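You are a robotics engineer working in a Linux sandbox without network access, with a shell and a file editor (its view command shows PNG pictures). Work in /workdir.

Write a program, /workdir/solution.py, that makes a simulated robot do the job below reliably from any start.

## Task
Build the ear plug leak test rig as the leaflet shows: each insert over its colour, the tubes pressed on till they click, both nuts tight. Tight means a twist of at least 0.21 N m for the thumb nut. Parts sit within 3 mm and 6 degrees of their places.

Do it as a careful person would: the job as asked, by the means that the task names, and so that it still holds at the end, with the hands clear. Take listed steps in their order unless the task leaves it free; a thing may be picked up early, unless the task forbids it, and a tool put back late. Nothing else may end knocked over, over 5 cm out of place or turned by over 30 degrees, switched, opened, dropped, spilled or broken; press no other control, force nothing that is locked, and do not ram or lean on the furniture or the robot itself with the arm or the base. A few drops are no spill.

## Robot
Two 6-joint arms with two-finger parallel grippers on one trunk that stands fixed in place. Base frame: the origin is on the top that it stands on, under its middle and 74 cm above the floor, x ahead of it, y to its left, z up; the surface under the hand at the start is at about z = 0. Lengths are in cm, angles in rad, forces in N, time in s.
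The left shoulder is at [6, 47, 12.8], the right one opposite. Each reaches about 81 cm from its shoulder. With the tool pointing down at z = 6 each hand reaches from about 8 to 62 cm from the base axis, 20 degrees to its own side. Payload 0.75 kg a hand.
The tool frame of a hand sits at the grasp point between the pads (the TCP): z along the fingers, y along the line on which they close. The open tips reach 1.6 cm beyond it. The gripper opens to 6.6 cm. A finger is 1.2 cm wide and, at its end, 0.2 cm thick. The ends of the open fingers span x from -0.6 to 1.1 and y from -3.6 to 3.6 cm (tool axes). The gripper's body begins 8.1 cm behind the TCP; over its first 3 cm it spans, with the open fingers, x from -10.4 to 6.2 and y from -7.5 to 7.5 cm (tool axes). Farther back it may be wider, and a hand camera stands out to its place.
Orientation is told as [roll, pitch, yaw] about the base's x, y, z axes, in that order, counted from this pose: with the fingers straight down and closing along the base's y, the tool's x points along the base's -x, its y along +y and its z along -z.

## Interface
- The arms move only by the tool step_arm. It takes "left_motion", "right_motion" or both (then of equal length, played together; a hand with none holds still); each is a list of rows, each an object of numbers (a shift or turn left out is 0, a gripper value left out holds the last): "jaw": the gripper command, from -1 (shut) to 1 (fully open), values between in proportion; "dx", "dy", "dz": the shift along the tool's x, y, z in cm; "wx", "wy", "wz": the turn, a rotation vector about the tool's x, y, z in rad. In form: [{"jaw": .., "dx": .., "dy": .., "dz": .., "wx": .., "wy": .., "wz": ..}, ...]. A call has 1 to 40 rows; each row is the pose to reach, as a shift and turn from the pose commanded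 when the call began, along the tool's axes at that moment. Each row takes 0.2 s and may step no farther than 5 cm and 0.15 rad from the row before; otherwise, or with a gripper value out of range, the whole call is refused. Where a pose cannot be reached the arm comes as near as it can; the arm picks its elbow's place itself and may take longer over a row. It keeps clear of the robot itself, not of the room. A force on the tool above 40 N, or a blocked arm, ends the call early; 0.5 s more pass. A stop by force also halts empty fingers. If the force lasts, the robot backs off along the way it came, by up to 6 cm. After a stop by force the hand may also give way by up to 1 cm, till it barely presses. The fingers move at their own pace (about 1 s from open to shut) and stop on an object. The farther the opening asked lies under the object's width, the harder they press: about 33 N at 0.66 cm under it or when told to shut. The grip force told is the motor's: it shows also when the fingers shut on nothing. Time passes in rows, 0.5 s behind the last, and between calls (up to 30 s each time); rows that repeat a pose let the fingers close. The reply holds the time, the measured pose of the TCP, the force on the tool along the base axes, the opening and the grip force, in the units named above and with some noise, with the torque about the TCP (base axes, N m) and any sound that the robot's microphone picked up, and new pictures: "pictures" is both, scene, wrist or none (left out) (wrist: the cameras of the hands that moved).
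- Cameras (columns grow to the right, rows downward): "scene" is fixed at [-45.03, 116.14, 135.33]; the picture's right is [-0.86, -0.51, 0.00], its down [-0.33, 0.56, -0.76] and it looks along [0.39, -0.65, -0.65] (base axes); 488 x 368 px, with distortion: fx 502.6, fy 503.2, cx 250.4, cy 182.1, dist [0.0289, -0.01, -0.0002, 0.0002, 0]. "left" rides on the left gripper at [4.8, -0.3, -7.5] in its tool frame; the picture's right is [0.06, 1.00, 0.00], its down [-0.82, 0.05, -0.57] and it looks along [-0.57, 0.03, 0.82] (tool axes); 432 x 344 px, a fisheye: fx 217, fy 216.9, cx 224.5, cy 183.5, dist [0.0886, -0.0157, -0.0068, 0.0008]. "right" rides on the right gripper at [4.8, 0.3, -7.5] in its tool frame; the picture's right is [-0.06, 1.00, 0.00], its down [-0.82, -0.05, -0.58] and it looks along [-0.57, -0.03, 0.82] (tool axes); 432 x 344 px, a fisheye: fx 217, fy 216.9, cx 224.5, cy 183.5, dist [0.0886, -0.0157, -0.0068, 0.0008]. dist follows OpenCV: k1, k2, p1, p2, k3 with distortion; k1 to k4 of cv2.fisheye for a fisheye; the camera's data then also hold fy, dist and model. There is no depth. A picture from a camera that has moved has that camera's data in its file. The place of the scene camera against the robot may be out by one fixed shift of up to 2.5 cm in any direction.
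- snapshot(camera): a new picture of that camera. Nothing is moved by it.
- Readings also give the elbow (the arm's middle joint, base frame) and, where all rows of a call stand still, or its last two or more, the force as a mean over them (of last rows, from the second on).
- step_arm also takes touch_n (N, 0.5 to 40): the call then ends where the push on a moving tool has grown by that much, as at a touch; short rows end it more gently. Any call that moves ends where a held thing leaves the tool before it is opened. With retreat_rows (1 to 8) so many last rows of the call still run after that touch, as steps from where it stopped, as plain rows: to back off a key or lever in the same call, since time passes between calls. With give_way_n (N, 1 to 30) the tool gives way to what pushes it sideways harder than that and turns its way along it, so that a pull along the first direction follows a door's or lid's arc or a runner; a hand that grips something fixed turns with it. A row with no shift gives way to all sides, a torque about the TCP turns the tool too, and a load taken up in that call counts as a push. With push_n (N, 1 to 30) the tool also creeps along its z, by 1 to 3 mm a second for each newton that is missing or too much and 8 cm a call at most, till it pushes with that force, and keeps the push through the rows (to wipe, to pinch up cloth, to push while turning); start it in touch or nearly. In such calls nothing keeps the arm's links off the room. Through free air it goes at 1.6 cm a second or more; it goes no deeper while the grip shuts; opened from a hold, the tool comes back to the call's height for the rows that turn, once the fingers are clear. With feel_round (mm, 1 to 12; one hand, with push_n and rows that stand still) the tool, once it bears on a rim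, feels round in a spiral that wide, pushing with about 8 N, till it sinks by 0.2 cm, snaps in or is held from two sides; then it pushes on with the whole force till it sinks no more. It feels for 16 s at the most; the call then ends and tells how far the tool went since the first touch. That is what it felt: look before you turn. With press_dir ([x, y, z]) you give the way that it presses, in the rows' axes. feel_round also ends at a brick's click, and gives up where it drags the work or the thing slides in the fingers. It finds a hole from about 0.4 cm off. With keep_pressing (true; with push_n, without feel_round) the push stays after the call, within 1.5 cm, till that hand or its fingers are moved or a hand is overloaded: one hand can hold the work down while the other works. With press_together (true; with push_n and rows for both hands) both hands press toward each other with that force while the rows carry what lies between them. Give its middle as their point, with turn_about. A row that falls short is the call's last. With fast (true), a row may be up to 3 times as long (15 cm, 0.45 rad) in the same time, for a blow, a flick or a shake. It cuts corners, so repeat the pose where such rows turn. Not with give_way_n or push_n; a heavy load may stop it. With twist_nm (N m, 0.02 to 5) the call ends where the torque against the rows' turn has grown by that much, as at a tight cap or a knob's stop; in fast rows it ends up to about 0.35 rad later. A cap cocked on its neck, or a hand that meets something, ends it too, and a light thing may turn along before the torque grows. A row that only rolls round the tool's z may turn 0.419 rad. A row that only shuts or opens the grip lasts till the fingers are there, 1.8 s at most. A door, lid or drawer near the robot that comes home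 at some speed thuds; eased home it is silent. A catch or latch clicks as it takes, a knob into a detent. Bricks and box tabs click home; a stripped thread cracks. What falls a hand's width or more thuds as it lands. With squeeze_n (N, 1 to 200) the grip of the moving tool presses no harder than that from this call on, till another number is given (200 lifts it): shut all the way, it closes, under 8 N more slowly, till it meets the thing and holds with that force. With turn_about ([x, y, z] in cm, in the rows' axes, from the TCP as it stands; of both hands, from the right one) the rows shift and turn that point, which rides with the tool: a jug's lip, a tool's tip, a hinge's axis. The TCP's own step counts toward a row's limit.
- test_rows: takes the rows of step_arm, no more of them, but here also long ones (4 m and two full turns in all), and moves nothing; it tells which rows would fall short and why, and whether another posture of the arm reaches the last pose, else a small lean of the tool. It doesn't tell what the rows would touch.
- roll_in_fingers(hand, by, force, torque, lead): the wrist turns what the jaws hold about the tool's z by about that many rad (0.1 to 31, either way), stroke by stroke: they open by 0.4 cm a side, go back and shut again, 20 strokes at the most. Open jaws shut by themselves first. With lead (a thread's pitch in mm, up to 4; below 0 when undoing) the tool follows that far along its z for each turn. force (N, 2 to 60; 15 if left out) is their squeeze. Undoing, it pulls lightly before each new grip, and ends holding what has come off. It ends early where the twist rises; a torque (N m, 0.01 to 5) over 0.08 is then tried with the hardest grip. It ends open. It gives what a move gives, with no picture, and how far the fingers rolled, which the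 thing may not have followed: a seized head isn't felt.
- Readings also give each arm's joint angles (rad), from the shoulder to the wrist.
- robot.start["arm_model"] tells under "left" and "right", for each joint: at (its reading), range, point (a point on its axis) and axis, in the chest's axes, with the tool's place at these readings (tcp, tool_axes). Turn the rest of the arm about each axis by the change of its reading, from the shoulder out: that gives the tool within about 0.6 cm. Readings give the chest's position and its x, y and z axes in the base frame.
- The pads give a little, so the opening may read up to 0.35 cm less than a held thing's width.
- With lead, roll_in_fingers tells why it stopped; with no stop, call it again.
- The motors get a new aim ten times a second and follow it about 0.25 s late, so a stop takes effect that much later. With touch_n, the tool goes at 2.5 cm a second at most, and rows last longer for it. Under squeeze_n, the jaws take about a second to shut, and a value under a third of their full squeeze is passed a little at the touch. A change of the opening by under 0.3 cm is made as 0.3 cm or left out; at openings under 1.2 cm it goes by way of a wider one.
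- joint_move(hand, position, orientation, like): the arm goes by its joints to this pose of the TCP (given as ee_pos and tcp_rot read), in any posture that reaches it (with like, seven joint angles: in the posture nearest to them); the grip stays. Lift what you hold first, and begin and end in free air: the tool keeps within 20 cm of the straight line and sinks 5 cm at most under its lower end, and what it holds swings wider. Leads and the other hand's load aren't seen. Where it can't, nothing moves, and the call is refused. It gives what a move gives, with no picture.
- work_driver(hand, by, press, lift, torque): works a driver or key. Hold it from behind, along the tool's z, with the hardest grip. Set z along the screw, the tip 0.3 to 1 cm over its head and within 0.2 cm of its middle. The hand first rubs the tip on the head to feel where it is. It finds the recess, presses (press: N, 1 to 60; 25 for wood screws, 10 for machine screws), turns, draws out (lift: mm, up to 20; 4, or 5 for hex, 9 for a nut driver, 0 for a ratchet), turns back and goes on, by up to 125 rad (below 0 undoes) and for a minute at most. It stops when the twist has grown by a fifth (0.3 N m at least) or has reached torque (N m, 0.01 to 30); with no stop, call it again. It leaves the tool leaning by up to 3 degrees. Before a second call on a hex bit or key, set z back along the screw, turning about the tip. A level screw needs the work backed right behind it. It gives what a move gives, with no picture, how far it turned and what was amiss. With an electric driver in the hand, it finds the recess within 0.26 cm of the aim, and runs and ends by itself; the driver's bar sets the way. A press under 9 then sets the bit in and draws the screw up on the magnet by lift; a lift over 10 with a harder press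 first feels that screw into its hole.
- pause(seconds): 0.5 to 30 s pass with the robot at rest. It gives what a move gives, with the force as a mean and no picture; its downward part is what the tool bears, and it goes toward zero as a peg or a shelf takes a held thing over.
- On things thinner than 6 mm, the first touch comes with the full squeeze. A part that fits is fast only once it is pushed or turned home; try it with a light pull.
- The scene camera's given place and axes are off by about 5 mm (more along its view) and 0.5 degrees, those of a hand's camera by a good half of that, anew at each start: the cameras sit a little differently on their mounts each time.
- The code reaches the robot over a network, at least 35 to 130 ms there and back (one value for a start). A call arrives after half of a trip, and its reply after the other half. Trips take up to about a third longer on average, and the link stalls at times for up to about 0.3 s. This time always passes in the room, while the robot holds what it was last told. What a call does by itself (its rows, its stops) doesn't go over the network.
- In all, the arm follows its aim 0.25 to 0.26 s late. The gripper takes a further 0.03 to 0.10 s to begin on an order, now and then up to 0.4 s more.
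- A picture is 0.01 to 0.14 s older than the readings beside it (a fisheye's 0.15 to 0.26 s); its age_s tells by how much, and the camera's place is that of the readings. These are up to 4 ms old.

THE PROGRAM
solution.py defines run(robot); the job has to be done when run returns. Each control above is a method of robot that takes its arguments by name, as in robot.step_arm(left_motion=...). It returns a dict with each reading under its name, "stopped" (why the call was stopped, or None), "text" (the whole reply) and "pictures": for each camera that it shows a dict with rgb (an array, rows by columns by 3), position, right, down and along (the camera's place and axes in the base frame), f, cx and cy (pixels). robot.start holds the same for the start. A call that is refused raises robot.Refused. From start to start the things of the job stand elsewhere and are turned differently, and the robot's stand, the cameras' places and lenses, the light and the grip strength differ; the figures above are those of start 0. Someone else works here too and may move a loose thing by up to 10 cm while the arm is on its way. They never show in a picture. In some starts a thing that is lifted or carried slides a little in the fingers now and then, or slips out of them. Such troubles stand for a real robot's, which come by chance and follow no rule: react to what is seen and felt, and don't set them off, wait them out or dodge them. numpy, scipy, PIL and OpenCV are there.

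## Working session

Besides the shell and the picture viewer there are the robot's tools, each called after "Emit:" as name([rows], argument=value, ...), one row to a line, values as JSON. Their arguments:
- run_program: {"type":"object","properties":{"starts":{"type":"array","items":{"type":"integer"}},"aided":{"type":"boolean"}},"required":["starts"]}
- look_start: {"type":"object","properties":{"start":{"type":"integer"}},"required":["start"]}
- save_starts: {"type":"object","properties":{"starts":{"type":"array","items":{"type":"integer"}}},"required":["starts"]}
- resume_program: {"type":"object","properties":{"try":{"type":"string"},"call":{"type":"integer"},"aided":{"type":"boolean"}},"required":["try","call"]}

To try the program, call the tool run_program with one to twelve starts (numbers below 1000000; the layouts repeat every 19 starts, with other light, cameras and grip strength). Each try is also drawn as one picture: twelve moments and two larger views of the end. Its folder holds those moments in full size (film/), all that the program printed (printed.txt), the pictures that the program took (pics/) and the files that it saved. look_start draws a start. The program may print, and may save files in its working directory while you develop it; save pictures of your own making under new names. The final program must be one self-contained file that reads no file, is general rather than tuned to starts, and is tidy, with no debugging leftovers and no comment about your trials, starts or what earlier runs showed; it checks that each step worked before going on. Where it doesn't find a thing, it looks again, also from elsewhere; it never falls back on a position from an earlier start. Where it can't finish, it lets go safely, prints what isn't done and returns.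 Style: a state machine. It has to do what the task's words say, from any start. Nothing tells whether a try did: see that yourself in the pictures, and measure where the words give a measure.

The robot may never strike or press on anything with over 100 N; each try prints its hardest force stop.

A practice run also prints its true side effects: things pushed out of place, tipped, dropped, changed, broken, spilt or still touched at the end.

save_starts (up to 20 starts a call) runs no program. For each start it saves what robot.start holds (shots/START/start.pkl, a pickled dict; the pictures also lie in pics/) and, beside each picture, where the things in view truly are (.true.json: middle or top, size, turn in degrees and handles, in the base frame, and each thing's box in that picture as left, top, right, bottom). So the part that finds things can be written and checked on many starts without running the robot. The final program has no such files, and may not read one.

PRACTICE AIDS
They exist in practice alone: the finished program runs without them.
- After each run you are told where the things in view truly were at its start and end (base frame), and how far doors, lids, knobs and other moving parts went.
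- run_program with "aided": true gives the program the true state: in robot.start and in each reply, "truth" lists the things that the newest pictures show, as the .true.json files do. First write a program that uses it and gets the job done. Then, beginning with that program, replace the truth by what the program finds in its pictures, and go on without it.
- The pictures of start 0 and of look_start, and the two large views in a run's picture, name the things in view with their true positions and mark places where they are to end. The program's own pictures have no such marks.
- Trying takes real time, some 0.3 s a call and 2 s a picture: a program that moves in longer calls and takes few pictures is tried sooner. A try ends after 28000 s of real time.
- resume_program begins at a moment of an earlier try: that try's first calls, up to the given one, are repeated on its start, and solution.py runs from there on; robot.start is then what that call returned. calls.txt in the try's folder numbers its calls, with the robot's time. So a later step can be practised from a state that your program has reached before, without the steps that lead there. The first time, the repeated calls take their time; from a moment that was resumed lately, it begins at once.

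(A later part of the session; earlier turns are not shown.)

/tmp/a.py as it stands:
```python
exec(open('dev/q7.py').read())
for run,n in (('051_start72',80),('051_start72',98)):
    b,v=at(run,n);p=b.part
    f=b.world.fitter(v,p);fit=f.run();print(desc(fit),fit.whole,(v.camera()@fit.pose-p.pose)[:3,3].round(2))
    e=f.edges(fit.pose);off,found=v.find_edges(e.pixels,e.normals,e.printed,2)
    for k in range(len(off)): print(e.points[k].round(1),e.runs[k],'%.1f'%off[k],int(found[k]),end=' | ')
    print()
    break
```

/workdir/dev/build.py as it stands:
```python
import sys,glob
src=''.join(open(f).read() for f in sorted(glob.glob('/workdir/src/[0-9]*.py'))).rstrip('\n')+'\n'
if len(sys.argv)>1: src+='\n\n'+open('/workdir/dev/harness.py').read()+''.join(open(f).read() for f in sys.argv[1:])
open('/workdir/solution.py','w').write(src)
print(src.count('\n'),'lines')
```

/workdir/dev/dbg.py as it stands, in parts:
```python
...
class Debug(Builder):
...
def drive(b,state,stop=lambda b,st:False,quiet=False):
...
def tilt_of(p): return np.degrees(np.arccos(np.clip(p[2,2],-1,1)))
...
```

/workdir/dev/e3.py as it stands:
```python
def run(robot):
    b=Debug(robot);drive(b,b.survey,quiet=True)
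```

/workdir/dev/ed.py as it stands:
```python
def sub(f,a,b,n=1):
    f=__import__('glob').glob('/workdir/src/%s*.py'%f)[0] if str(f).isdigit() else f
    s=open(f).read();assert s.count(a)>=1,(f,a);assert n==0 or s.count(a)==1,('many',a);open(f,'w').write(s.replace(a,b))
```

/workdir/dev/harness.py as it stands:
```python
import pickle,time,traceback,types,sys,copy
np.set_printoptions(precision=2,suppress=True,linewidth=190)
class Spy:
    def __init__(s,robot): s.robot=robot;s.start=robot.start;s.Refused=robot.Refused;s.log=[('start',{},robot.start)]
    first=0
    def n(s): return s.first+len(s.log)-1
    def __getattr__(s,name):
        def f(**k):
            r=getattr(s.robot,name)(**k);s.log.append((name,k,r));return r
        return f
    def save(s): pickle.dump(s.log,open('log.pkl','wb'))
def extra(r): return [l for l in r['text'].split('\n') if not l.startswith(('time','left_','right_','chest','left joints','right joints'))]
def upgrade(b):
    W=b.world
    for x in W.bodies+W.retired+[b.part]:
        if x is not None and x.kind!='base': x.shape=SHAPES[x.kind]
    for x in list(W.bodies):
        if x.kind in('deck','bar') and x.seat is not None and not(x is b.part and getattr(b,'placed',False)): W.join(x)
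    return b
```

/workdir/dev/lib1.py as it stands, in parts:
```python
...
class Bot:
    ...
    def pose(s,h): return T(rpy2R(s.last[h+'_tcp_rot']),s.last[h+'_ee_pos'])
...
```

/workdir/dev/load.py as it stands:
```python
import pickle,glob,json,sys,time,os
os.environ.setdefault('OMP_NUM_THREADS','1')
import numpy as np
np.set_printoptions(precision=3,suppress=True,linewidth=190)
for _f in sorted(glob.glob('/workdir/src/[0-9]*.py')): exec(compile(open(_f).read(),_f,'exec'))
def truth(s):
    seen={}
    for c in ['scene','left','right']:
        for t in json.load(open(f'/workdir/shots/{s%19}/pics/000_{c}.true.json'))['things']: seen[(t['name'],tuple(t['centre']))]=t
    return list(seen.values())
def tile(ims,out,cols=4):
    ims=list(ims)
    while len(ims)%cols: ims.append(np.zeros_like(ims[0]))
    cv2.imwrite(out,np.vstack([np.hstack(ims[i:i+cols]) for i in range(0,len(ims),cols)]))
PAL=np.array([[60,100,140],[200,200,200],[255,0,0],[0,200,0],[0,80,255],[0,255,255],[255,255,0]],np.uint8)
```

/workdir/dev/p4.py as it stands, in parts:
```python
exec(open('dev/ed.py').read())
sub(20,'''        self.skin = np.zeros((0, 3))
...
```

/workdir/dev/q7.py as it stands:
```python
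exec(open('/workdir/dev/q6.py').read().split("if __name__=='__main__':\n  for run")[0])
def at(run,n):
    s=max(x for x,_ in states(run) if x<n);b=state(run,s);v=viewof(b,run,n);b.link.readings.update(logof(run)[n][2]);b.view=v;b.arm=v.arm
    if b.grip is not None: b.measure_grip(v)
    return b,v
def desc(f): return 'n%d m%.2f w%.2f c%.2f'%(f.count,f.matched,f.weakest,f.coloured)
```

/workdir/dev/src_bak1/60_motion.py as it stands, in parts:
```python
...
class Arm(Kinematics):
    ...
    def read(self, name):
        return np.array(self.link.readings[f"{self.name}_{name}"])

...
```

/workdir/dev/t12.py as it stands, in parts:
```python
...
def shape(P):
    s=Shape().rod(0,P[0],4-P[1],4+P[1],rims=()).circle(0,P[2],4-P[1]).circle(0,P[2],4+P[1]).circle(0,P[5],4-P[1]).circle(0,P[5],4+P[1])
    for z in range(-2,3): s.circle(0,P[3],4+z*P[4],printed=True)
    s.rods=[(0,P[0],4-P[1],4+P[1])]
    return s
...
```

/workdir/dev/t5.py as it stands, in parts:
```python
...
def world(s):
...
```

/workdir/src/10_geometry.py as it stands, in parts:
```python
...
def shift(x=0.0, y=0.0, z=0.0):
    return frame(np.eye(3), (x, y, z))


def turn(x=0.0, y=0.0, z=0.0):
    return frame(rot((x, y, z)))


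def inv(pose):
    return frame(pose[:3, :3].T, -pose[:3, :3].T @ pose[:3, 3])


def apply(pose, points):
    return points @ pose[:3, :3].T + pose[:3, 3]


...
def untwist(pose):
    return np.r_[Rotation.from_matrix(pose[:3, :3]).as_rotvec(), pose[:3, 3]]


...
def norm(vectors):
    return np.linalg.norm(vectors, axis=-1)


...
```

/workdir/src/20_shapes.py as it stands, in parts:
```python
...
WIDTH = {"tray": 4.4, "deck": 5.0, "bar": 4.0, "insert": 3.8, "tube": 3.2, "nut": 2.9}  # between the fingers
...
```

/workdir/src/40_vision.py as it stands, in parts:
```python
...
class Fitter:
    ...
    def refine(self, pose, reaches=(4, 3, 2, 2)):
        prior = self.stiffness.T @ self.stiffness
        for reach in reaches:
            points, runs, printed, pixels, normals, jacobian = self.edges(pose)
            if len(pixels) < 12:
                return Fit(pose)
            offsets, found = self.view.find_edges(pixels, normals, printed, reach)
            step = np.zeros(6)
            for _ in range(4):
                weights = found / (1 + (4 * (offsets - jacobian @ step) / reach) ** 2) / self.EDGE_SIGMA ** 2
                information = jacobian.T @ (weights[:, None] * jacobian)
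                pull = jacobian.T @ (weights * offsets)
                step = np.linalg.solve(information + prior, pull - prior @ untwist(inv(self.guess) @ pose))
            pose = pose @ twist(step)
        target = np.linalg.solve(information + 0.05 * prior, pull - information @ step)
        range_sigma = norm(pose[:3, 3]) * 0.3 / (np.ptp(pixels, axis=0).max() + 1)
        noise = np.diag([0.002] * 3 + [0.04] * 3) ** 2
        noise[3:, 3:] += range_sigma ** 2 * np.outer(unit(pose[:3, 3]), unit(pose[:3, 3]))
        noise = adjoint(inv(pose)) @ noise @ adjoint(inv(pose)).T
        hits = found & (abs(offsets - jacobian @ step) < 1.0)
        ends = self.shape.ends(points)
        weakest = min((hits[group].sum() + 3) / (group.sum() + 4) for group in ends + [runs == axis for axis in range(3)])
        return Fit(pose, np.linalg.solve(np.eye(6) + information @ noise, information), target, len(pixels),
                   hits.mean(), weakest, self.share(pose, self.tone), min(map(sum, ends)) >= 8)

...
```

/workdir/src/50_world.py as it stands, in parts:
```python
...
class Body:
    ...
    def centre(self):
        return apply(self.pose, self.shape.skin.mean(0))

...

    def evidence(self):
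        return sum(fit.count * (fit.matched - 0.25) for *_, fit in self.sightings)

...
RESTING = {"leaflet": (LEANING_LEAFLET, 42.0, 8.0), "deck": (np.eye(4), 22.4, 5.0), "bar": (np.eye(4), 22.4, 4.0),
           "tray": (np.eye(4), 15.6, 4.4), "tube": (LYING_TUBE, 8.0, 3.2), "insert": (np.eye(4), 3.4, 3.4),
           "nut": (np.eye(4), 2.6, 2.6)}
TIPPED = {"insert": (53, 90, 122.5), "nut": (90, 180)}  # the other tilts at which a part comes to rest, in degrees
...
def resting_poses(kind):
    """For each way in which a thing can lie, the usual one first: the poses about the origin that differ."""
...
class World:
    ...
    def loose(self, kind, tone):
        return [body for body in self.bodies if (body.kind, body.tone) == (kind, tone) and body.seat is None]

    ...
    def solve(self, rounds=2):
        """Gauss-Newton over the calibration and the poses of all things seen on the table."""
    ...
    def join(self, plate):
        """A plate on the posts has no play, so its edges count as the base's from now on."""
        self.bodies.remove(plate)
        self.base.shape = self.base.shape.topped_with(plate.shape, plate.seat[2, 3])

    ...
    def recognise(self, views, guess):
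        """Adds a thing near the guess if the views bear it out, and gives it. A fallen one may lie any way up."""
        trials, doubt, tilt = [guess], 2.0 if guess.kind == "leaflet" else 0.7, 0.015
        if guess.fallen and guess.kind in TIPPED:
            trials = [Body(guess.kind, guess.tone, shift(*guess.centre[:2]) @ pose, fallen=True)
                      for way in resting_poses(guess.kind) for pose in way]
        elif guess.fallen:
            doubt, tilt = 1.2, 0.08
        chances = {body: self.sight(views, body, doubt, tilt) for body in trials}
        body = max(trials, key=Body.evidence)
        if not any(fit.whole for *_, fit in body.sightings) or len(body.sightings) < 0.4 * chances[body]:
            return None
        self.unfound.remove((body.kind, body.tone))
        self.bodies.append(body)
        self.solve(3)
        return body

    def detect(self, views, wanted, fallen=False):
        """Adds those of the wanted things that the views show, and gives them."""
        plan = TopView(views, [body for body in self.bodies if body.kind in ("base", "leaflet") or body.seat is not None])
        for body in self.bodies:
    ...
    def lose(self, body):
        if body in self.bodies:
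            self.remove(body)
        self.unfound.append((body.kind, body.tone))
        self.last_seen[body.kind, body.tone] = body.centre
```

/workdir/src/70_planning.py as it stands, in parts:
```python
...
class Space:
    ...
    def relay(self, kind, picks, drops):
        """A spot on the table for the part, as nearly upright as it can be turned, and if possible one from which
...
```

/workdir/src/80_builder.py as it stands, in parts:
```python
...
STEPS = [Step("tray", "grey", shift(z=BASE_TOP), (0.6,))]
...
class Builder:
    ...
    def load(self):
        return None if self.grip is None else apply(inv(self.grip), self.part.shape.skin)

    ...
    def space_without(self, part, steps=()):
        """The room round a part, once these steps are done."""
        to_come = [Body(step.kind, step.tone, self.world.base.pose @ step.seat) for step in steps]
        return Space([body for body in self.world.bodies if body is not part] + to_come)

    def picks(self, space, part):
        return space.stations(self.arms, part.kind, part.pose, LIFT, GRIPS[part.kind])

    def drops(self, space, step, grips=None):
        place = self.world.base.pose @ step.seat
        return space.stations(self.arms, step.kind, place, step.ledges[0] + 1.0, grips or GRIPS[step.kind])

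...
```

```bash
cd /workdir; cat > /tmp/e.py <<'EOF'
exec(open('dev/ed.py').read())
sub(40,'''        weakest = min((hits[group].sum() + 3) / (group.sum() + 4) for group in ends + [runs == axis for axis in range(3)])
''','''        ways = [runs == axis for axis in range(3 if len(ends) > 1 else 2)]  # a small thing's flanks tell little
        weakest = min((hits[group].sum() + 3) / (group.sum() + 4) for group in ends + ways)
''')
EOF
python /tmp/e.py
cat > dev/x7.py <<'EOF'
def run(robot):
    b=Debug(robot);out=sys.stdout;sys.stdout=open('log.txt','w',buffering=1);notes=[]
    at_plan=lambda b,st:st.__name__=='plan'
    def go(st): drive(b,st,at_plan)
    go(b.survey);g=globals();real=g['resting_poses']
    def move(part,way):
        b.part,b.space,b.chosen,b.setbacks=part,b.space_without(part),[],0
        if way is not None: g['resting_poses']=lambda kind:[real(kind)[k] for k in way]
        try:
            b.pick,b.drop,b.spot=b.space.relay(part.kind,b.picks(b.space,part),b.drops(b.space,b.step) if way is None else {})
        finally: g['resting_poses']=real
        want=tilt_of(b.spot);go(b.approach)
        if b.grip is not None:
            b.grip_tries=9;go(b.reroute)
        if part in b.world.bodies: b.world.lose(part)
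        go(b.search);part=b.world.bodies[-1]
        notes.append('%s want %.0f seen %.0f z %.2f'%(part.kind,want,tilt_of(part.pose),part.pose[2,3]));return part
    try:
        kind,tone='nut','brass'
        b.todo=[s for s in STEPS if (s.kind,s.tone)==(kind,tone)][:1]+STEPS
        part=min(b.world.loose(kind,tone),key=lambda p:norm(p.centre-(22,0,0)))
        for way,done in (((2,1),lambda t:t>170),(None,lambda t:t<10)):
            for _ in range(4):
                if done(tilt_of(part.pose)): break
                try: part=move(part,way)
                except Setback as e: notes.append(str(e))
    except Exception: notes.append(traceback.format_exc()[-600:])
    b.spy.save();sys.stdout=out;print('\n'.join(notes))
EOF
python dev/build.py dev/dbg.py dev/x7.py; python /tmp/a.py | head -1
```

```text
2213 lines
n66 m0.76 w0.71 c0.97 True [ 0.07 -0.02  0.16]
```

Emit:
run_program(starts=[63,66,72])

```text
start 63: the program ran to its end; ended at 731 s after 234 calls; force stops 0; side effects: none; picture: runs/052_start63/film.png
truly, at the start (base frame, cm): leak rig base middle [33.4, -13.7, 9.5], turned 150.0 degrees; drip tray middle [11.1, -10.5, 1.3], turned -99.0 degrees; deck plate middle [33.8, 29.4, 0.5], turned 5.0 degrees; canal insert middle [34.0, 8.9, 2.2], turned -141.0 degrees; canal insert middle [19.3, -30.7, 2.2], turned -144.0 degrees; canal insert middle [34.0, 17.0, 2.2], turned 138.0 degrees; clamp bar middle [36.2, -41.0, 0.6], turned -87.0 degrees; water tube middle [28.0, -31.8, 1.5], turned -38.0 degrees; water tube middle [44.2, -9.3, 1.5], turned 145.0 degrees; water tube middle [45.1, 6.5, 1.5], turned -96.0 degrees; thumb nut middle [42.2, 16.7, 0.8], turned -38.0 degrees; thumb nut middle [21.9, 13.9, 0.8], turned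 -58.0 degrees; leak rig leaflet middle [60.4, -9.0, 13.3], turned -90.0 degrees
truly, at the end (base frame, cm): leak rig base middle [33.4, -13.7, 9.5], turned 150.0 degrees; drip tray middle [11.1, -10.5, 1.3], turned -99.0 degrees; deck plate middle [33.8, 29.4, 0.5], turned 5.0 degrees; canal insert middle [34.0, 8.9, 2.2], turned -141.0 degrees; canal insert middle [19.3, -30.7, 2.2], turned -144.0 degrees; canal insert middle [34.0, 17.0, 2.2], turned 138.0 degrees; clamp bar middle [36.2, -41.0, 0.6], turned -87.0 degrees; water tube middle [28.0, -31.8, 1.5], turned -38.0 degrees; water tube middle [44.2, -9.3, 1.5], turned 145.0 degrees; water tube middle [45.1, 6.5, 1.5], turned -96.0 degrees; thumb nut middle [42.2, 16.7, 0.8], turned -38.0 degrees; thumb nut middle [17.6, -22.0, 0.8], turned 168.0 degrees; teal swim shirt middle [33.3, 57.0, 3.0], its own corners (two of the hem, then the upper outer ends) [[25.6, 59.1, 0.2], [32.2, 54.1, 0.5], [32.1, 48.4, 0.1], [27.8, 65.9, 0.1]], the middle of its top edge [43.2, 54.5, 0.9], 18% lying open; leak rig leaflet middle [60.4, -9.0, 13.3], turned -90.0 degrees
nut want 90 seen 90 z 1.33
nut want 90 seen 90 z 1.56
nut want 180 seen 180 z 1.54
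nut want 90 seen 90 z 1.32
nut want 0 seen 0 z 0.20

start 66: the program ran to its end; ended at 719 s after 237 calls; force stops 0; side effects: none; picture: runs/052_start66/film.png
truly, at the start (base frame, cm): leak rig base middle [27.1, -4.5, 9.5], turned -89.0 degrees; drip tray middle [16.4, -13.2, 1.3], turned -100.0 degrees; deck plate middle [33.6, 29.0, 0.5], turned -83.0 degrees; canal insert middle [29.8, -35.3, 2.2], turned 169.0 degrees; canal insert middle [-0.9, -15.7, 2.2], turned 7.0 degrees; canal insert middle [25.8, 14.0, 2.2], turned -164.0 degrees; clamp bar middle [44.9, -35.1, 0.6], turned 104.0 degrees; water tube middle [38.9, 5.7, 1.5], turned -18.0 degrees; water tube middle [12.8, -27.3, 1.5], turned -86.0 degrees; water tube middle [31.8, -27.3, 1.5], turned 148.0 degrees; thumb nut middle [-1.7, 7.8, 0.8], turned -173.0 degrees; thumb nut middle [12.5, 12.6, 0.8], turned -175.0 degrees; teal swim shirt middle [28.3, 62.0, 3.0], its own corners (two of the hem, then the upper outer ends) [[20.6, 64.1, 0.2], [27.2, 59.1, 0.5], [27.1, 53.4, 0.1], [22.8, 70.9, 0.1]], the middle of its top edge [38.2, 59.5, 0.9], 18% lying open
truly, at the end (base frame, cm): leak rig base middle [27.1, -4.5, 9.5], turned -89.0 degrees; drip tray middle [16.4, -13.2, 1.3], turned -100.0 degrees; deck plate middle [33.6, 29.0, 0.5], turned -83.0 degrees; canal insert middle [29.8, -35.3, 2.2], turned 169.0 degrees; canal insert middle [-0.9, -15.7, 2.2], turned 7.0 degrees; canal insert middle [25.8, 14.0, 2.2], turned -164.0 degrees; clamp bar middle [44.9, -35.1, 0.6], turned 104.0 degrees; water tube middle [38.9, 5.7, 1.5], turned -18.0 degrees; water tube middle [12.8, -27.3, 1.5], turned -86.0 degrees; water tube middle [31.8, -27.3,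 1.5], turned 148.0 degrees; thumb nut middle [-1.7, 7.8, 0.8], turned -173.0 degrees; thumb nut middle [20.3, 21.9, 0.8], turned -61.0 degrees; leak rig leaflet middle [53.8, 0.4, 13.3], turned -91.0 degrees; teal swim shirt middle [28.3, 62.0, 3.0], its own corners (two of the hem, then the upper outer ends) [[20.6, 64.1, 0.2], [27.2, 59.1, 0.5], [27.1, 53.4, 0.1], [22.8, 70.9, 0.1]], the middle of its top edge [38.2, 59.5, 0.9], 18% lying open
nut want 90 seen 90 z 1.48
nut want 90 seen 90 z 1.51
nut want 180 seen 180 z 1.52
nut want 90 seen 90 z 1.48
nut want 0 seen 0 z 0.26

start 72: the program ran to its end; ended at 688 s after 233 calls; force stops 0; side effects: none; picture: runs/052_start72/film.png
truly, at the start (base frame, cm): leak rig base middle [33.0, -4.0, 9.5], turned -90.0 degrees; drip tray middle [23.9, -5.2, 1.3], turned -91.0 degrees; deck plate middle [41.0, 32.5, 0.5], turned -7.0 degrees; canal insert middle [20.8, -19.1, 2.2], turned 16.0 degrees; canal insert middle [13.2, -19.3, 2.2], turned 19.0 degrees; canal insert middle [45.3, 11.3, 2.2], turned -154.0 degrees; clamp bar middle [39.5, -32.3, 0.6], turned -13.0 degrees; water tube middle [12.6, -31.3, 1.5], turned -153.0 degrees; water tube middle [37.1, -23.8, 1.5], turned -77.0 degrees; water tube middle [44.3, -0.8, 1.5], turned -95.0 degrees; thumb nut middle [27.1, 14.5, 0.8], turned -55.0 degrees; thumb nut middle [15.7, 0.5, 0.8], turned -35.0 degrees; leak rig leaflet middle [60.4, -4.0, 13.3], turned -90.0 degrees
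truly, at the end (base frame, cm): leak rig base middle [33.0, -4.0, 9.5], turned -90.0 degrees; drip tray middle [23.9, -5.2, 1.3], turned -91.0 degrees; deck plate middle [41.0, 32.5, 0.5], turned -7.0 degrees; canal insert middle [20.8, -19.1, 2.2], turned 16.0 degrees; canal insert middle [13.2, -19.3, 2.2], turned 19.0 degrees; canal insert middle [45.3, 11.3, 2.2], turned -154.0 degrees; clamp bar middle [39.5, -32.3, 0.6], turned -13.0 degrees; water tube middle [12.6, -31.3, 1.5], turned -153.0 degrees; water tube middle [37.1, -23.8, 1.5], turned -77.0 degrees; water tube middle [44.3, -0.8, 1.5], turned -95.0 degrees; thumb nut middle [27.1, 14.5, 0.8], turned -55.0 degrees; thumb nut middle [11.6, 4.0, 0.8], turned -72.0 degrees; teal swim shirt middle [33.3, 62.0, 3.0], its own corners (two of the hem, then the upper outer ends) [[25.6, 64.1, 0.2], [32.2, 59.1, 0.5], [32.1, 53.4, 0.1], [27.8, 70.9, 0.1]], the middle of its top edge [43.2, 59.5, 0.9], 18% lying open
nut want 90 seen 90 z 1.33
nut want 90 seen 90 z 1.56
nut want 90 seen 90 z 1.58
nut want 90 seen 90 z 1.53
nut want 0 seen 0 z 0.12
```

```bash
cd /workdir; cat > /tmp/e.py <<'EOF'
exec(open('dev/ed.py').read())
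sub(50,'''    def evidence(self):''','''    def settle(self):
        """Takes a fallen thing to rest on the bare table, unless it shows to lie higher."""
        pose, rest, skin = self.pose, RESTING[self.kind][0], self.shape.skin
        if self.kind not in TIPPED:
            x, y = (self.pose @ inv(rest))[:2, 0]
            pose = shift(*self.centre[:2]) @ turn(z=np.arctan2(y, x)) @ rest
        pose = shift(z=-apply(pose, skin)[:, 2].min()) @ pose
        if (apply(self.pose, skin) - apply(pose, skin))[:, 2].max() < 0.6:
            self.pose, self.fallen = pose, False

    def evidence(self):''')
sub(50,'''        self.bodies.append(body)
        self.solve(3)
        return body
''','''        self.bodies.append(body)
        self.solve(3)
        if body.fallen:
            body.settle()
            self.solve()
        return body
''')
EOF
python /tmp/e.py; python dev/build.py dev/dbg.py dev/e3.py; cat > /tmp/c.py <<'EOF'
exec(open('/workdir/dev/load.py').read())
for kind in WIDTH:
    for way in resting_poses(kind):
        P=shift(20,5,0.3)@turn(z=1.0)@(np.eye(4) if kind in TIPPED else turn(x=0.02,y=0.01))@way[0]
        b=Body(kind,'grey',P,fallen=True);c=b.centre;b.settle();print(kind,b.fallen,(b.centre-c).round(2),untwist(inv(P)@b.pose)[:3].round(3))
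EOF
python /tmp/c.py
```

```text
2200 lines
tray False [ 0.   0.  -0.3] [-0.02 -0.01  0.  ]
deck False [ 0.   0.  -0.3] [-0.02 -0.01  0.  ]
bar False [ 0.   0.  -0.3] [-0.02 -0.01  0.  ]
insert False [ 0.   0.  -0.3] [0. 0. 0.]
insert False [ 0.   0.  -0.3] [0. 0. 0.]
insert False [ 0.   0.  -0.3] [0. 0. 0.]
insert False [ 0.   0.  -0.3] [0. 0. 0.]
tube False [ 0.    0.   -0.26] [-0.   -0.01 -0.02]
nut False [ 0.   0.  -0.3] [0. 0. 0.]
nut False [ 0.   0.  -0.3] [0. 0. 0.]
nut False [ 0.   0.  -0.3] [0. 0. 0.]
```

Emit:
run_program(starts=[57,60,64,65,67,68,69,70,71,73,74,75])

```text
start 57: the program ran to its end; ended at 1892 s after 766 calls; force stops 0; side effects: none; picture: runs/053_start57/film.png
truly, at the start (base frame, cm): leak rig base middle [32.3, -1.0, 9.5], turned -80.0 degrees; drip tray middle [17.8, 3.5, 1.3], turned -78.0 degrees; deck plate middle [35.0, 16.0, 0.5], turned 0.0 degrees; canal insert middle [6.1, -7.5, 2.2], turned -169.0 degrees; canal insert middle [27.0, -17.4, 2.2], turned -14.0 degrees; canal insert middle [36.4, 26.8, 2.2], turned -58.0 degrees; clamp bar middle [41.6, -35.2, 0.6], turned 74.0 degrees; water tube middle [45.5, 7.4, 1.5], turned 37.0 degrees; water tube middle [45.1, -2.0, 1.5], turned -97.0 degrees; water tube middle [17.5, -37.2, 1.5], turned 165.0 degrees; thumb nut middle [29.2, 24.5, 0.8], turned 117.0 degrees; thumb nut middle [12.8, 17.3, 0.8], turned -146.0 degrees; teal swim shirt middle [33.3, 62.0, 3.0], its own corners (two of the hem, then the upper outer ends) [[25.6, 64.1, 0.2], [32.2, 59.1, 0.5], [32.1, 53.4, 0.1], [27.8, 70.9, 0.1]], the middle of its top edge [43.2, 59.5, 0.9], 18% lying open
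truly, at the end (base frame, cm): leak rig base middle [32.6, -1.0, 9.5], turned -78.0 degrees; drip tray middle [32.6, -1.2, 2.9], turned -78.0 degrees; deck plate middle [32.6, -1.0, 6.1], turned 102.0 degrees; canal insert middle [31.6, 4.1, 7.8], turned 152.0 degrees; canal insert middle [32.7, -1.0, 7.8], turned 5.0 degrees; clamp bar middle [41.6, -35.2, 0.6], turned 74.0 degrees; water tube middle [32.7, -1.0, 11.8], turned -62.0 degrees; water tube middle [34.1, -5.4, 10.6], turned 119.0 degrees; water tube middle [31.6, 4.1, 11.8], turned -148.0 degrees; thumb nut middle [29.2, 24.5, 0.8], turned 117.0 degrees; thumb nut middle [12.8, 17.3, 0.8], turned -146.0 degrees; teal swim shirt middle [33.3, 62.0, 3.0], its own corners (two of the hem, then the upper outer ends) [[25.6, 64.1, 0.2], [32.2, 59.1, 0.5], [32.1, 53.4, 0.1], [27.8, 70.9, 0.1]], the middle of its top edge [43.2, 59.5, 0.9], 18% lying open
left 7 real 1873 s
#336 seat tube: the part does not show in the hand
#385 approach tube: the part is not where it was
#488 press tube: the tube does not click
#502 check tube: the part is not in its place
#562 press tube: the tube does not click
#576 check tube: the part is not in its place
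#636 press tube: the tube does not click
#650 check tube: the part is not in its place
#701 press tube: the tube does not click
#715 check tube: the part is not in its place
#731 arrive tube: the part has slid in the fingers, or its place has moved
#765 check tube: the part is not in its place

start 60: the program ran to its end; ended at 1919 s after 916 calls; force stops 0; side effects: none; picture: runs/053_start60/film.png
truly, at the start (base frame, cm): leak rig base middle [26.7, -7.0, 9.5], turned -85.0 degrees; drip tray middle [21.4, 19.7, 1.3], turned 89.0 degrees; deck plate middle [37.9, 25.2, 0.5], turned -97.0 degrees; canal insert middle [39.2, -9.7, 2.2], turned 59.0 degrees; canal insert middle [13.0, -17.5, 2.2], turned -137.0 degrees; canal insert middle [39.4, -1.2, 2.2], turned 101.0 degrees; clamp bar middle [33.0, -28.5, 0.6], turned 0.0 degrees; water tube middle [33.1, -38.4, 1.5], turned -114.0 degrees; water tube middle [13.1, -4.1, 1.5], turned -76.0 degrees; water tube middle [42.1, -21.4, 1.5], turned -137.0 degrees; thumb nut middle [29.1, 20.8, 0.8], turned 135.0 degrees; thumb nut middle [13.1, 26.5, 0.8], turned -179.0 degrees; leak rig leaflet middle [55.4, -4.0, 13.3], turned -90.0 degrees
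truly, at the end (base frame, cm): leak rig base middle [26.6, -6.6, 9.5], turned -86.0 degrees; drip tray middle [26.6, -6.6, 2.9], turned 94.0 degrees; deck plate middle [26.6, -6.7, 6.1], turned -86.0 degrees; canal insert middle [26.3, -1.6, 7.8], turned -52.0 degrees; canal insert middle [26.6, -6.6, 7.8], turned -163.0 degrees; canal insert middle [26.9, -11.8, 7.8], turned 69.0 degrees; clamp bar middle [26.5, -6.5, 16.4], turned 94.0 degrees; water tube middle [26.3, -1.6, 11.8], turned 35.0 degrees; water tube middle [26.9, -11.8, 11.8], turned 19.0 degrees; water tube middle [26.6, -6.6, 11.8], turned -123.0 degrees; thumb nut middle [25.9, 3.2, 17.7], turned 58.0 degrees; thumb nut middle [27.2, -16.4, 17.7], turned 101.0 degrees; teal swim shirt middle [28.3, 62.0, 3.0], its own corners (two of the hem, then the upper outer ends) [[20.6, 64.1, 0.2], [27.2, 59.1, 0.5], [27.1, 53.4, 0.1], [22.8, 70.9, 0.1]], the middle of its top edge [38.1, 59.5, 0.9], 18% lying open
left 0 real 2419 s
#233 approach tube: the part is not where it was
#658 seat nut: the part is blocked

start 64: the program ran to its end; ended at 1803 s after 841 calls; force stops 0; side effects: none; picture: runs/053_start64/film.png
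truly, at the start (base frame, cm): leak rig base middle [28.0, -4.0, 9.5], turned -90.0 degrees; drip tray middle [17.9, -11.7, 1.3], turned -88.0 degrees; deck plate middle [30.4, 34.3, 0.5], turned -21.0 degrees; canal insert middle [33.4, -20.3, 2.2], turned 55.0 degrees; canal insert middle [38.4, -6.2, 2.2], turned 108.0 degrees; canal insert middle [16.6, 9.1, 2.2], turned -113.0 degrees; clamp bar middle [28.8, -36.4, 0.6], turned -66.0 degrees; water tube middle [7.7, -17.5, 1.5], turned -54.0 degrees; water tube middle [10.3, -30.9, 1.5], turned -164.0 degrees; water tube middle [37.6, 3.9, 1.5], turned 149.0 degrees; thumb nut middle [9.0, 0.5, 0.8], turned 174.0 degrees; thumb nut middle [31.7, 22.4, 0.8], turned -148.0 degrees; leak rig leaflet middle [54.1, -5.1, 13.3], turned -95.0 degrees
truly, at the end (base frame, cm): leak rig base middle [27.7, -3.7, 9.5], turned -88.0 degrees; drip tray middle [27.6, -3.8, 2.9], turned -88.0 degrees; deck plate middle [27.7, -3.8, 6.1], turned -88.0 degrees; canal insert middle [27.5, 1.4, 7.8], turned 81.0 degrees; canal insert middle [27.7, -3.8, 7.8], turned 122.0 degrees; canal insert middle [27.9, -9.0, 7.8], turned -134.0 degrees; clamp bar middle [27.7, -3.7, 16.4], turned -89.0 degrees; water tube middle [27.5, 1.4, 11.8], turned 26.0 degrees; water tube middle [27.7, -3.8, 11.8], turned -119.0 degrees; water tube middle [27.9, -9.0, 11.8], turned 122.0 degrees; thumb nut middle [28.0, -13.5, 17.7], turned -164.0 degrees; thumb nut middle [27.4, 6.0, 17.7], turned 120.0 degrees; teal swim shirt middle [28.3, 62.0, 3.0], its own corners (two of the hem, then the upper outer ends) [[20.6, 64.1, 0.2], [27.2, 59.1, 0.5], [27.1, 53.4, 0.1], [22.8, 70.9, 0.1]], the middle of its top edge [38.2, 59.5, 0.9], 18%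 lying open
left 0 real 2191 s
#372 approach tube: the part is not where it was

start 65: the program ran to its end; ended at 1925 s after 918 calls; force stops 0; side effects: none; picture: runs/053_start65/film.png
truly, at the start (base frame, cm): leak rig base middle [31.9, -7.9, 9.5], turned -88.0 degrees; drip tray middle [22.5, -9.0, 1.3], turned -90.0 degrees; deck plate middle [26.2, 11.2, 0.5], turned 8.0 degrees; canal insert middle [42.8, -17.2, 2.2], turned -153.0 degrees; canal insert middle [38.9, -26.4, 2.2], turned -15.0 degrees; canal insert middle [27.9, 24.5, 2.2], turned 68.0 degrees; clamp bar middle [34.4, -38.4, 0.6], turned -9.0 degrees; water tube middle [27.4, -27.4, 1.5], turned -51.0 degrees; water tube middle [11.4, -29.5, 1.5], turned 131.0 degrees; water tube middle [15.1, -22.4, 1.5], turned -80.0 degrees; thumb nut middle [13.4, -14.4, 0.8], turned -53.0 degrees; thumb nut middle [9.6, 6.2, 0.8], turned 91.0 degrees; teal swim shirt middle [33.3, 57.0, 3.0], its own corners (two of the hem, then the upper outer ends) [[25.6, 59.1, 0.2], [32.2, 54.1, 0.5], [32.1, 48.4, 0.1], [27.8, 65.9, 0.1]], the middle of its top edge [43.1, 54.5, 0.9], 18% lying open; leak rig leaflet middle [57.9, -3.9, 13.3], turned -91.0 degrees
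truly, at the end (base frame, cm): leak rig base middle [32.1, -5.8, 9.5], turned -88.0 degrees; drip tray middle [32.1, -5.8, 2.9], turned -88.0 degrees; deck plate middle [32.1, -5.8, 6.1], turned 92.0 degrees; canal insert middle [31.9, -0.6, 7.8], turned 22.0 degrees; canal insert middle [32.1, -5.8, 7.8], turned 47.0 degrees; canal insert middle [32.3, -11.0, 7.8], turned 58.0 degrees; clamp bar middle [32.2, -5.9, 16.4], turned 92.0 degrees; water tube middle [32.3, -11.0, 11.8], turned 22.0 degrees; water tube middle [32.1, -5.8, 11.8], turned -113.0 degrees; water tube middle [31.9, -0.6, 11.8], turned 47.0 degrees; thumb nut middle [32.5, -15.6, 17.7], turned -138.0 degrees; thumb nut middle [31.7, 4.0, 17.7], turned -74.0 degrees; teal swim shirt middle [33.3, 57.0, 3.0], its own corners (two of the hem, then the upper outer ends) [[25.6, 59.1, 0.2], [32.2, 54.1, 0.5], [32.1, 48.4, 0.1], [27.8, 65.9, 0.1]], the middle of its top edge [43.1, 54.5, 0.9], 18% lying open
left 0 real 2382 s
#546 seat nut: the part is blocked

start 67: the program ran to its end; ended at 1867 s after 898 calls; force stops 0; side effects: none; picture: runs/053_start67/film.png
truly, at the start (base frame, cm): leak rig base middle [28.8, 0.0, 9.5], turned -92.0 degrees; drip tray middle [13.6, -12.1, 1.3], turned 61.0 degrees; deck plate middle [31.0, 19.8, 0.5], turned -7.0 degrees; canal insert middle [20.7, -23.8, 2.2], turned 100.0 degrees; canal insert middle [20.2, -29.7, 2.2], turned -89.0 degrees; canal insert middle [9.5, 1.7, 2.2], turned -158.0 degrees; clamp bar middle [37.6, -29.2, 0.6], turned 1.0 degrees; water tube middle [17.7, 2.9, 1.5], turned 107.0 degrees; water tube middle [11.3, -26.9, 1.5], turned -68.0 degrees; water tube middle [41.1, -1.6, 1.5], turned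 -14.0 degrees; thumb nut middle [16.2, 9.2, 0.8], turned -164.0 degrees; thumb nut middle [33.8, 30.0, 0.8], turned -112.0 degrees; leak rig leaflet middle [55.4, -4.0, 13.3], turned -90.0 degrees
truly, at the end (base frame, cm): leak rig base middle [28.6, 0.3, 9.5], turned -91.0 degrees; drip tray middle [28.6, 0.4, 2.9], turned 89.0 degrees; deck plate middle [28.6, 0.3, 6.1], turned -91.0 degrees; canal insert middle [28.6, 5.6, 7.8], turned 103.0 degrees; canal insert middle [28.5, 0.4, 7.8], turned -170.0 degrees; canal insert middle [28.5, -4.8, 7.8], turned -121.0 degrees; clamp bar middle [28.6, 0.3, 16.4], turned 89.0 degrees; water tube middle [28.5, -4.8, 11.8], turned -166.0 degrees; water tube middle [28.6, 5.6, 11.8], turned 29.0 degrees; water tube middle [28.5, 0.4, 11.8], turned -116.0 degrees; thumb nut middle [28.7, 10.1, 17.7], turned 162.0 degrees; thumb nut middle [28.5, -9.5, 17.7], turned 151.0 degrees; teal swim shirt middle [28.3, 62.0, 3.0], its own corners (two of the hem, then the upper outer ends) [[20.6, 64.1, 0.2], [27.2, 59.1, 0.5], [27.1, 53.4, 0.1], [22.8, 70.9, 0.1]], the middle of its top edge [38.2, 59.5, 0.9], 18% lying open
left 0 real 2368 s
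#129 approach insert: the part is not where it was

start 68: the program ran to its end; ended at 1697 s after 807 calls; force stops 0; side effects: none; picture: runs/053_start68/film.png
truly, at the start (base frame, cm): leak rig base middle [27.5, -0.9, 9.5], turned -86.0 degrees; drip tray middle [17.5, -4.0, 1.3], turned -90.0 degrees; deck plate middle [23.8, 20.7, 0.5], turned 160.0 degrees; canal insert middle [25.2, -18.2, 2.2], turned -79.0 degrees; canal insert middle [35.9, -23.7, 2.2], turned -121.0 degrees; canal insert middle [41.4, 30.0, 2.2], turned -80.0 degrees; clamp bar middle [28.1, -39.9, 0.6], turned -20.0 degrees; water tube middle [9.1, -23.4, 1.5], turned -176.0 degrees; water tube middle [7.1, -10.4, 1.5], turned -50.0 degrees; water tube middle [37.9, 0.7, 1.5], turned 176.0 degrees; thumb nut middle [19.2, 33.7, 0.8], turned 57.0 degrees; thumb nut middle [10.2, -2.8, 0.8], turned 1.0 degrees; leak rig leaflet middle [53.8, -11.1, 13.3], turned -95.0 degrees
truly, at the end (base frame, cm): leak rig base middle [27.2, -0.9, 9.5], turned -85.0 degrees; drip tray middle [27.0, -0.7, 2.9], turned -85.0 degrees; deck plate middle [27.2, -0.8, 6.1], turned 95.0 degrees; canal insert middle [26.8, 4.4, 7.8], turned -7.0 degrees; canal insert middle [27.2, -0.8, 7.8], turned -68.0 degrees; canal insert middle [27.7, -5.9, 7.8], turned -164.0 degrees; clamp bar middle [27.2, -0.8, 16.4], turned 95.0 degrees; water tube middle [27.2, -0.8, 11.8], turned -116.0 degrees; water tube middle [26.8, 4.4, 11.8], turned -145.0 degrees; water tube middle [27.7, -5.9, 11.8], turned -11.0 degrees; thumb nut middle [28.0, -10.6, 17.7], turned 85.0 degrees; thumb nut middle [26.4, 8.9, 17.7], turned -160.0 degrees; teal swim shirt middle [28.3, 62.0, 3.0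], its own corners (two of the hem, then the upper outer ends) [[20.6, 64.1, 0.2], [27.2, 59.1, 0.5], [27.1, 53.4, 0.1], [22.8, 70.9, 0.1]], the middle of its top edge [38.1, 59.5, 0.9], 18% lying open; leak rig leaflet middle [53.8, -11.1, 13.3], turned -95.0 degrees
left 0 real 2093 s

start 69: the program ran to its end; ended at 1795 s after 868 calls; force stops 0; side effects: none; picture: runs/053_start69/film.png
truly, at the start (base frame, cm): leak rig base middle [28.4, 3.1, 9.5], turned -85.0 degrees; drip tray middle [15.1, -6.9, 1.3], turned -105.0 degrees; deck plate middle [40.1, 1.7, 0.5], turned 84.0 degrees; canal insert middle [19.9, -22.3, 2.2], turned 29.0 degrees; canal insert middle [12.5, -31.6, 2.2], turned 145.0 degrees; canal insert middle [17.7, 14.8, 2.2], turned -137.0 degrees; clamp bar middle [33.0, -28.5, 0.6], turned 0.0 degrees; water tube middle [26.3, -37.8, 1.5], turned -47.0 degrees; water tube middle [40.1, -36.9, 1.5], turned 2.0 degrees; water tube middle [35.9, -19.8, 1.5], turned -136.0 degrees; thumb nut middle [20.9, 30.9, 0.8], turned -6.0 degrees; thumb nut middle [8.3, 6.9, 0.8], turned -58.0 degrees; teal swim shirt middle [28.3, 62.0, 3.0], its own corners (two of the hem, then the upper outer ends) [[20.6, 64.1, 0.2], [27.2, 59.1, 0.5], [27.1, 53.4, 0.1], [22.8, 70.9, 0.1]], the middle of its top edge [38.2, 59.5, 0.9], 18% lying open
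truly, at the end (base frame, cm): leak rig base middle [28.4, 3.0, 9.5], turned -85.0 degrees; drip tray middle [28.4, 3.0, 2.9], turned -85.0 degrees; deck plate middle [28.4, 2.9, 6.1], turned 95.0 degrees; canal insert middle [27.9, 8.2, 7.8], turned 13.0 degrees; canal insert middle [28.4, 2.9, 7.8], turned -61.0 degrees; canal insert middle [28.9, -2.2, 7.8], turned -27.0 degrees; clamp bar middle [28.5, 3.0, 16.4], turned 95.0 degrees; water tube middle [27.9, 8.2, 11.8], turned 36.0 degrees; water tube middle [28.4, 2.9, 11.8], turned 125.0 degrees; water tube middle [28.9, -2.2, 11.8], turned 19.0 degrees; thumb nut middle [29.3, -6.8, 17.7], turned 23.0 degrees; thumb nut middle [27.6, 12.7, 17.7], turned 134.0 degrees; teal swim shirt middle [28.3, 62.0, 3.0], its own corners (two of the hem, then the upper outer ends) [[20.6, 64.1, 0.2], [27.2, 59.1, 0.5], [27.1, 53.4, 0.1], [22.8, 70.9, 0.1]], the middle of its top edge [38.2, 59.5, 0.9], 18% lying open
left 0 real 2202 s

start 70: the program ran to its end; ended at 1811 s after 860 calls; force stops 0; side effects: none; picture: runs/053_start70/film.png
truly, at the start (base frame, cm): leak rig base middle [32.3, -2.6, 9.5], turned -91.0 degrees; drip tray middle [21.5, 5.5, 1.3], turned -96.0 degrees; deck plate middle [12.1, 30.8, 0.5], turned -15.0 degrees; canal insert middle [38.7, -29.4, 2.2], turned 108.0 degrees; canal insert middle [44.9, -0.4, 2.2], turned 162.0 degrees; canal insert middle [42.7, -8.3, 2.2], turned -65.0 degrees; clamp bar middle [39.0, -39.8, 0.6], turned 11.0 degrees; water tube middle [22.2, -19.6, 1.5], turned 12.0 degrees; water tube middle [11.3, -6.9, 1.5], turned -78.0 degrees; water tube middle [35.7, -21.7, 1.5], turned -93.0 degrees; thumb nut middle [44.1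, 9.4, 0.8], turned 98.0 degrees; thumb nut middle [12.4, 9.0, 0.8], turned -10.0 degrees; leak rig leaflet middle [60.2, -4.3, 13.3], turned -90.0 degrees
truly, at the end (base frame, cm): leak rig base middle [32.4, -2.6, 9.5], turned -93.0 degrees; drip tray middle [32.4, -2.5, 2.9], turned -93.0 degrees; deck plate middle [32.4, -2.6, 6.1], turned -93.0 degrees; canal insert middle [32.6, 2.6, 7.8], turned -170.0 degrees; canal insert middle [32.3, -2.6, 7.8], turned -158.0 degrees; canal insert middle [32.2, -7.8, 7.8], turned -59.0 degrees; clamp bar middle [32.4, -2.6, 16.4], turned 87.0 degrees; water tube middle [32.6, 2.6, 11.8], turned -154.0 degrees; water tube middle [32.3, -2.6, 11.8], turned 57.0 degrees; water tube middle [32.2, -7.8, 11.8], turned -160.0 degrees; thumb nut middle [31.9, -12.4, 17.7], turned 81.0 degrees; thumb nut middle [32.9, 7.2, 17.7], turned -92.0 degrees; teal swim shirt middle [33.3, 62.0, 3.0], its own corners (two of the hem, then the upper outer ends) [[25.6, 64.1, 0.2], [32.2, 59.1, 0.5], [32.1, 53.4, 0.1], [27.8, 70.9, 0.1]], the middle of its top edge [43.2, 59.5, 0.9], 18% lying open
left 0 real 2248 s

start 71: the program ran to its end; ended at 1853 s after 859 calls; force stops 0; side effects: none; picture: runs/053_start71/film.png
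truly, at the start (base frame, cm): leak rig base middle [34.0, 2.4, 9.5], turned 101.0 degrees; drip tray middle [22.5, -9.0, 1.3], turned -90.0 degrees; deck plate middle [26.6, 20.3, 0.5], turned 176.0 degrees; canal insert middle [22.8, -38.9, 2.2], turned -82.0 degrees; canal insert middle [30.7, -18.0, 2.2], turned -23.0 degrees; canal insert middle [10.8, -3.5, 2.2], turned -160.0 degrees; clamp bar middle [43.3, -42.2, 0.6], turned -40.0 degrees; water tube middle [43.7, -24.2, 1.5], turned 152.0 degrees; water tube middle [14.3, -17.9, 1.5], turned -62.0 degrees; water tube middle [46.1, -13.8, 1.5], turned -50.0 degrees; thumb nut middle [28.3, 30.8, 0.8], turned -78.0 degrees; thumb nut middle [22.5, 6.7, 0.8], turned -107.0 degrees; teal swim shirt middle [33.3, 57.0, 3.0], its own corners (two of the hem, then the upper outer ends) [[25.6, 59.1, 0.2], [32.2, 54.1, 0.5], [32.1, 48.4, 0.1], [27.8, 65.9, 0.1]], the middle of its top edge [43.2, 54.5, 0.9], 18% lying open
truly, at the end (base frame, cm): leak rig base middle [33.9, 2.5, 9.5], turned 101.0 degrees; drip tray middle [33.9, 2.3, 2.9], turned -79.0 degrees; deck plate middle [33.9, 2.5, 6.1], turned 101.0 degrees; canal insert middle [34.9, -2.6, 7.8], turned 23.0 degrees; canal insert middle [33.9, 2.5, 7.8], turned 26.0 degrees; canal insert middle [32.9, 7.7, 7.8], turned -134.0 degrees; clamp bar middle [33.9, 2.4, 16.4], turned 101.0 degrees; water tube middle [33.9, 2.5, 11.8], turned -109.0 degrees; water tube middle [34.9, -2.6, 11.8], turned -121.0 degrees; water tube middle [32.9, 7.7, 11.8], turned -4.0 degrees; thumb nut middle [32.1, 12.1, 17.7], turned 170.0 degrees; thumb nut middle [35.7, -7.1, 17.7], turned 20.0 degrees; teal swim shirt middle [33.3, 57.0, 3.0], its own corners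 (two of the hem, then the upper outer ends) [[25.6, 59.1, 0.2], [32.2, 54.1, 0.5], [32.1, 48.4, 0.1], [27.8, 65.9, 0.1]], the middle of its top edge [43.2, 54.5, 0.9], 18% lying open
left 0 real 2275 s
#187 approach insert: the part is not where it was

start 73: the program ran to its end; ended at 1884 s after 866 calls; force stops 0; side effects: none; picture: runs/053_start73/film.png
truly, at the start (base frame, cm): leak rig base middle [31.3, -0.8, 9.5], turned -106.0 degrees; drip tray middle [12.7, 1.5, 1.3], turned 55.0 degrees; deck plate middle [30.1, 17.1, 0.5], turned 2.0 degrees; canal insert middle [37.8, -35.8, 2.2], turned -95.0 degrees; canal insert middle [18.4, -35.4, 2.2], turned -58.0 degrees; canal insert middle [23.6, 25.9, 2.2], turned -3.0 degrees; clamp bar middle [35.9, -28.6, 0.6], turned 0.0 degrees; water tube middle [26.6, -41.1, 1.5], turned 32.0 degrees; water tube middle [5.7, -21.9, 1.5], turned 90.0 degrees; water tube middle [17.0, -19.8, 1.5], turned -49.0 degrees; thumb nut middle [35.1, 27.5, 0.8], turned 171.0 degrees; thumb nut middle [11.8, 22.4, 0.8], turned -46.0 degrees; teal swim shirt middle [28.3, 62.0, 3.0], its own corners (two of the hem, then the upper outer ends) [[20.6, 64.1, 0.2], [27.2, 59.1, 0.5], [27.1, 53.4, 0.1], [22.8, 70.9, 0.1]], the middle of its top edge [38.2, 59.5, 0.9], 18% lying open
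truly, at the end (base frame, cm): leak rig base middle [31.2, -0.6, 9.5], turned -106.0 degrees; drip tray middle [31.3, -0.7, 2.9], turned 74.0 degrees; deck plate middle [31.2, -0.6, 6.1], turned -106.0 degrees; canal insert middle [32.6, 4.4, 7.8], turned -76.0 degrees; canal insert middle [31.2, -0.6, 7.8], turned -163.0 degrees; canal insert middle [29.9, -5.6, 7.8], turned 0.0 degrees; clamp bar middle [31.3, -0.6, 16.4], turned 74.0 degrees; water tube middle [32.6, 4.4, 11.8], turned -165.0 degrees; water tube middle [31.2, -0.6, 11.8], turned -84.0 degrees; water tube middle [29.9, -5.6, 11.8], turned 5.0 degrees; thumb nut middle [33.9, 8.8, 17.7], turned 51.0 degrees; thumb nut middle [28.6, -10.1, 17.7], turned -128.0 degrees; teal swim shirt middle [28.3, 62.0, 3.0], its own corners (two of the hem, then the upper outer ends) [[20.6, 64.1, 0.2], [27.2, 59.1, 0.5], [27.1, 53.4, 0.1], [22.8, 70.9, 0.1]], the middle of its top edge [38.2, 59.5, 0.9], 18% lying open
left 0 real 2327 s

start 74: the program ran to its end; ended at 1837 s after 808 calls; force stops 0; side effects: none; picture: runs/053_start74/film.png
truly, at the start (base frame, cm): leak rig base middle [27.7, -1.9, 9.5], turned -96.0 degrees; drip tray middle [14.6, -0.6, 1.3], turned -67.0 degrees; deck plate middle [29.4, 15.5, 0.5], turned 2.0 degrees; canal insert middle [9.6, -20.1, 2.2], turned -12.0 degrees; canal insert middle [34.7, -20.9, 2.2], turned -36.0 degrees; canal insert middle [16.3, -15.1, 2.2], turned 6.0 degrees; clamp bar middle [30.0, -30.3, 0.6], turned 3.0 degrees; water tube middle [42.1, -21.6, 1.5], turned 160.0 degrees; water tube middle [11.2, -31.0, 1.5], turned 55.0 degrees; water tube middle [40.1, -1.0, 1.5], turned 23.0 degrees; thumb nut middle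 [22.2, 24.8, 0.8], turned -154.0 degrees; thumb nut middle [6.9, 22.2, 0.8], turned 124.0 degrees; leak rig leaflet middle [55.4, -4.0, 13.3], turned -90.0 degrees
truly, at the end (base frame, cm): leak rig base middle [27.6, -2.0, 9.5], turned -97.0 degrees; drip tray middle [27.6, -1.8, 3.0], turned -97.0 degrees; deck plate middle [27.5, -1.9, 6.1], turned -97.0 degrees; canal insert middle [28.2, 3.4, 7.8], turned -108.0 degrees; canal insert middle [27.5, -1.9, 7.8], turned 3.0 degrees; canal insert middle [26.9, -7.0, 7.8], turned -9.0 degrees; clamp bar middle [27.6, -2.1, 16.5], turned 83.0 degrees; water tube middle [27.5, -1.9, 11.8], turned 54.0 degrees; water tube middle [28.2, 3.5, 11.8], turned 26.0 degrees; water tube middle [26.9, -7.0, 11.8], turned 7.0 degrees; thumb nut middle [28.8, 7.8, 17.8], turned -139.0 degrees; thumb nut middle [26.3, -11.7, 17.8], turned -23.0 degrees; teal swim shirt middle [28.3, 62.0, 3.0], its own corners (two of the hem, then the upper outer ends) [[20.6, 64.1, 0.2], [27.2, 59.1, 0.5], [27.1, 53.4, 0.1], [22.8, 70.9, 0.1]], the middle of its top edge [38.2, 59.5, 0.9], 18% lying open
left 0 real 2105 s
#42 approach tray: the part is not where it was

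start 75: the program ran to its end; ended at 1906 s after 895 calls; force stops 0; side effects: none; picture: runs/053_start75/film.png
truly, at the start (base frame, cm): leak rig base middle [33.0, -9.0, 9.5], turned -90.0 degrees; drip tray middle [3.2, -28.1, 1.3], turned 49.0 degrees; deck plate middle [31.4, 14.6, 0.5], turned 23.0 degrees; canal insert middle [23.1, -10.4, 2.2], turned 69.0 degrees; canal insert middle [13.0, -3.2, 2.2], turned -12.0 degrees; canal insert middle [46.0, -1.3, 2.2], turned -176.0 degrees; clamp bar middle [36.9, -31.8, 0.6], turned -3.0 degrees; water tube middle [23.8, -44.9, 1.5], turned 167.0 degrees; water tube middle [44.5, -39.2, 1.5], turned -85.0 degrees; water tube middle [43.8, -18.8, 1.5], turned -71.0 degrees; thumb nut middle [24.4, 27.7, 0.8], turned 160.0 degrees; thumb nut middle [12.4, 3.6, 0.8], turned 144.0 degrees; teal swim shirt middle [33.3, 57.0, 3.0], its own corners (two of the hem, then the upper outer ends) [[25.6, 59.1, 0.2], [32.2, 54.1, 0.5], [32.1, 48.4, 0.1], [27.8, 65.9, 0.1]], the middle of its top edge [43.1, 54.5, 0.9], 18% lying open; leak rig leaflet middle [60.4, -9.0, 13.3], turned -90.0 degrees
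truly, at the end (base frame, cm): leak rig base middle [32.3, -6.6, 9.5], turned -91.0 degrees; drip tray middle [32.3, -6.5, 2.9], turned 89.0 degrees; deck plate middle [32.3, -6.6, 6.1], turned -91.0 degrees; canal insert middle [32.4, -1.4, 7.8], turned -5.0 degrees; canal insert middle [32.3, -6.6, 7.8], turned -5.0 degrees; canal insert middle [32.2, -11.8, 7.8], turned 145.0 degrees; clamp bar middle [32.4, -6.5, 16.4], turned 89.0 degrees; water tube middle [32.4, -1.4, 11.8], turned -145.0 degrees; water tube middle [32.3, -6.6, 11.8], turned 59.0 degrees; water tube middle [32.2, -11.8, 11.8], turned 9.0 degrees; thumb nut middle [32.5, 3.2, 17.7], turned 102.0 degrees; thumb nut middle [32.2, -16.4, 17.7], turned 33.0 degrees; teal swim shirt middle [33.3, 57.0, 3.0], its own corners (two of the hem, then the upper outer ends) [[25.6, 59.1, 0.2], [32.2, 54.1, 0.5], [32.1, 48.4, 0.1], [27.8, 65.9, 0.1]], the middle of its top edge [43.1, 54.5, 0.9], 18% lying open
left 0 real 2259 s
```

```bash
cd /workdir; grep -n '' runs/053_start57/log.txt | sed -n '/#30[0-9] t/,/#40[0-9] t/p' | cut -d: -f2- | cut -c1-170 | head -60
```

```text
(no output)
```

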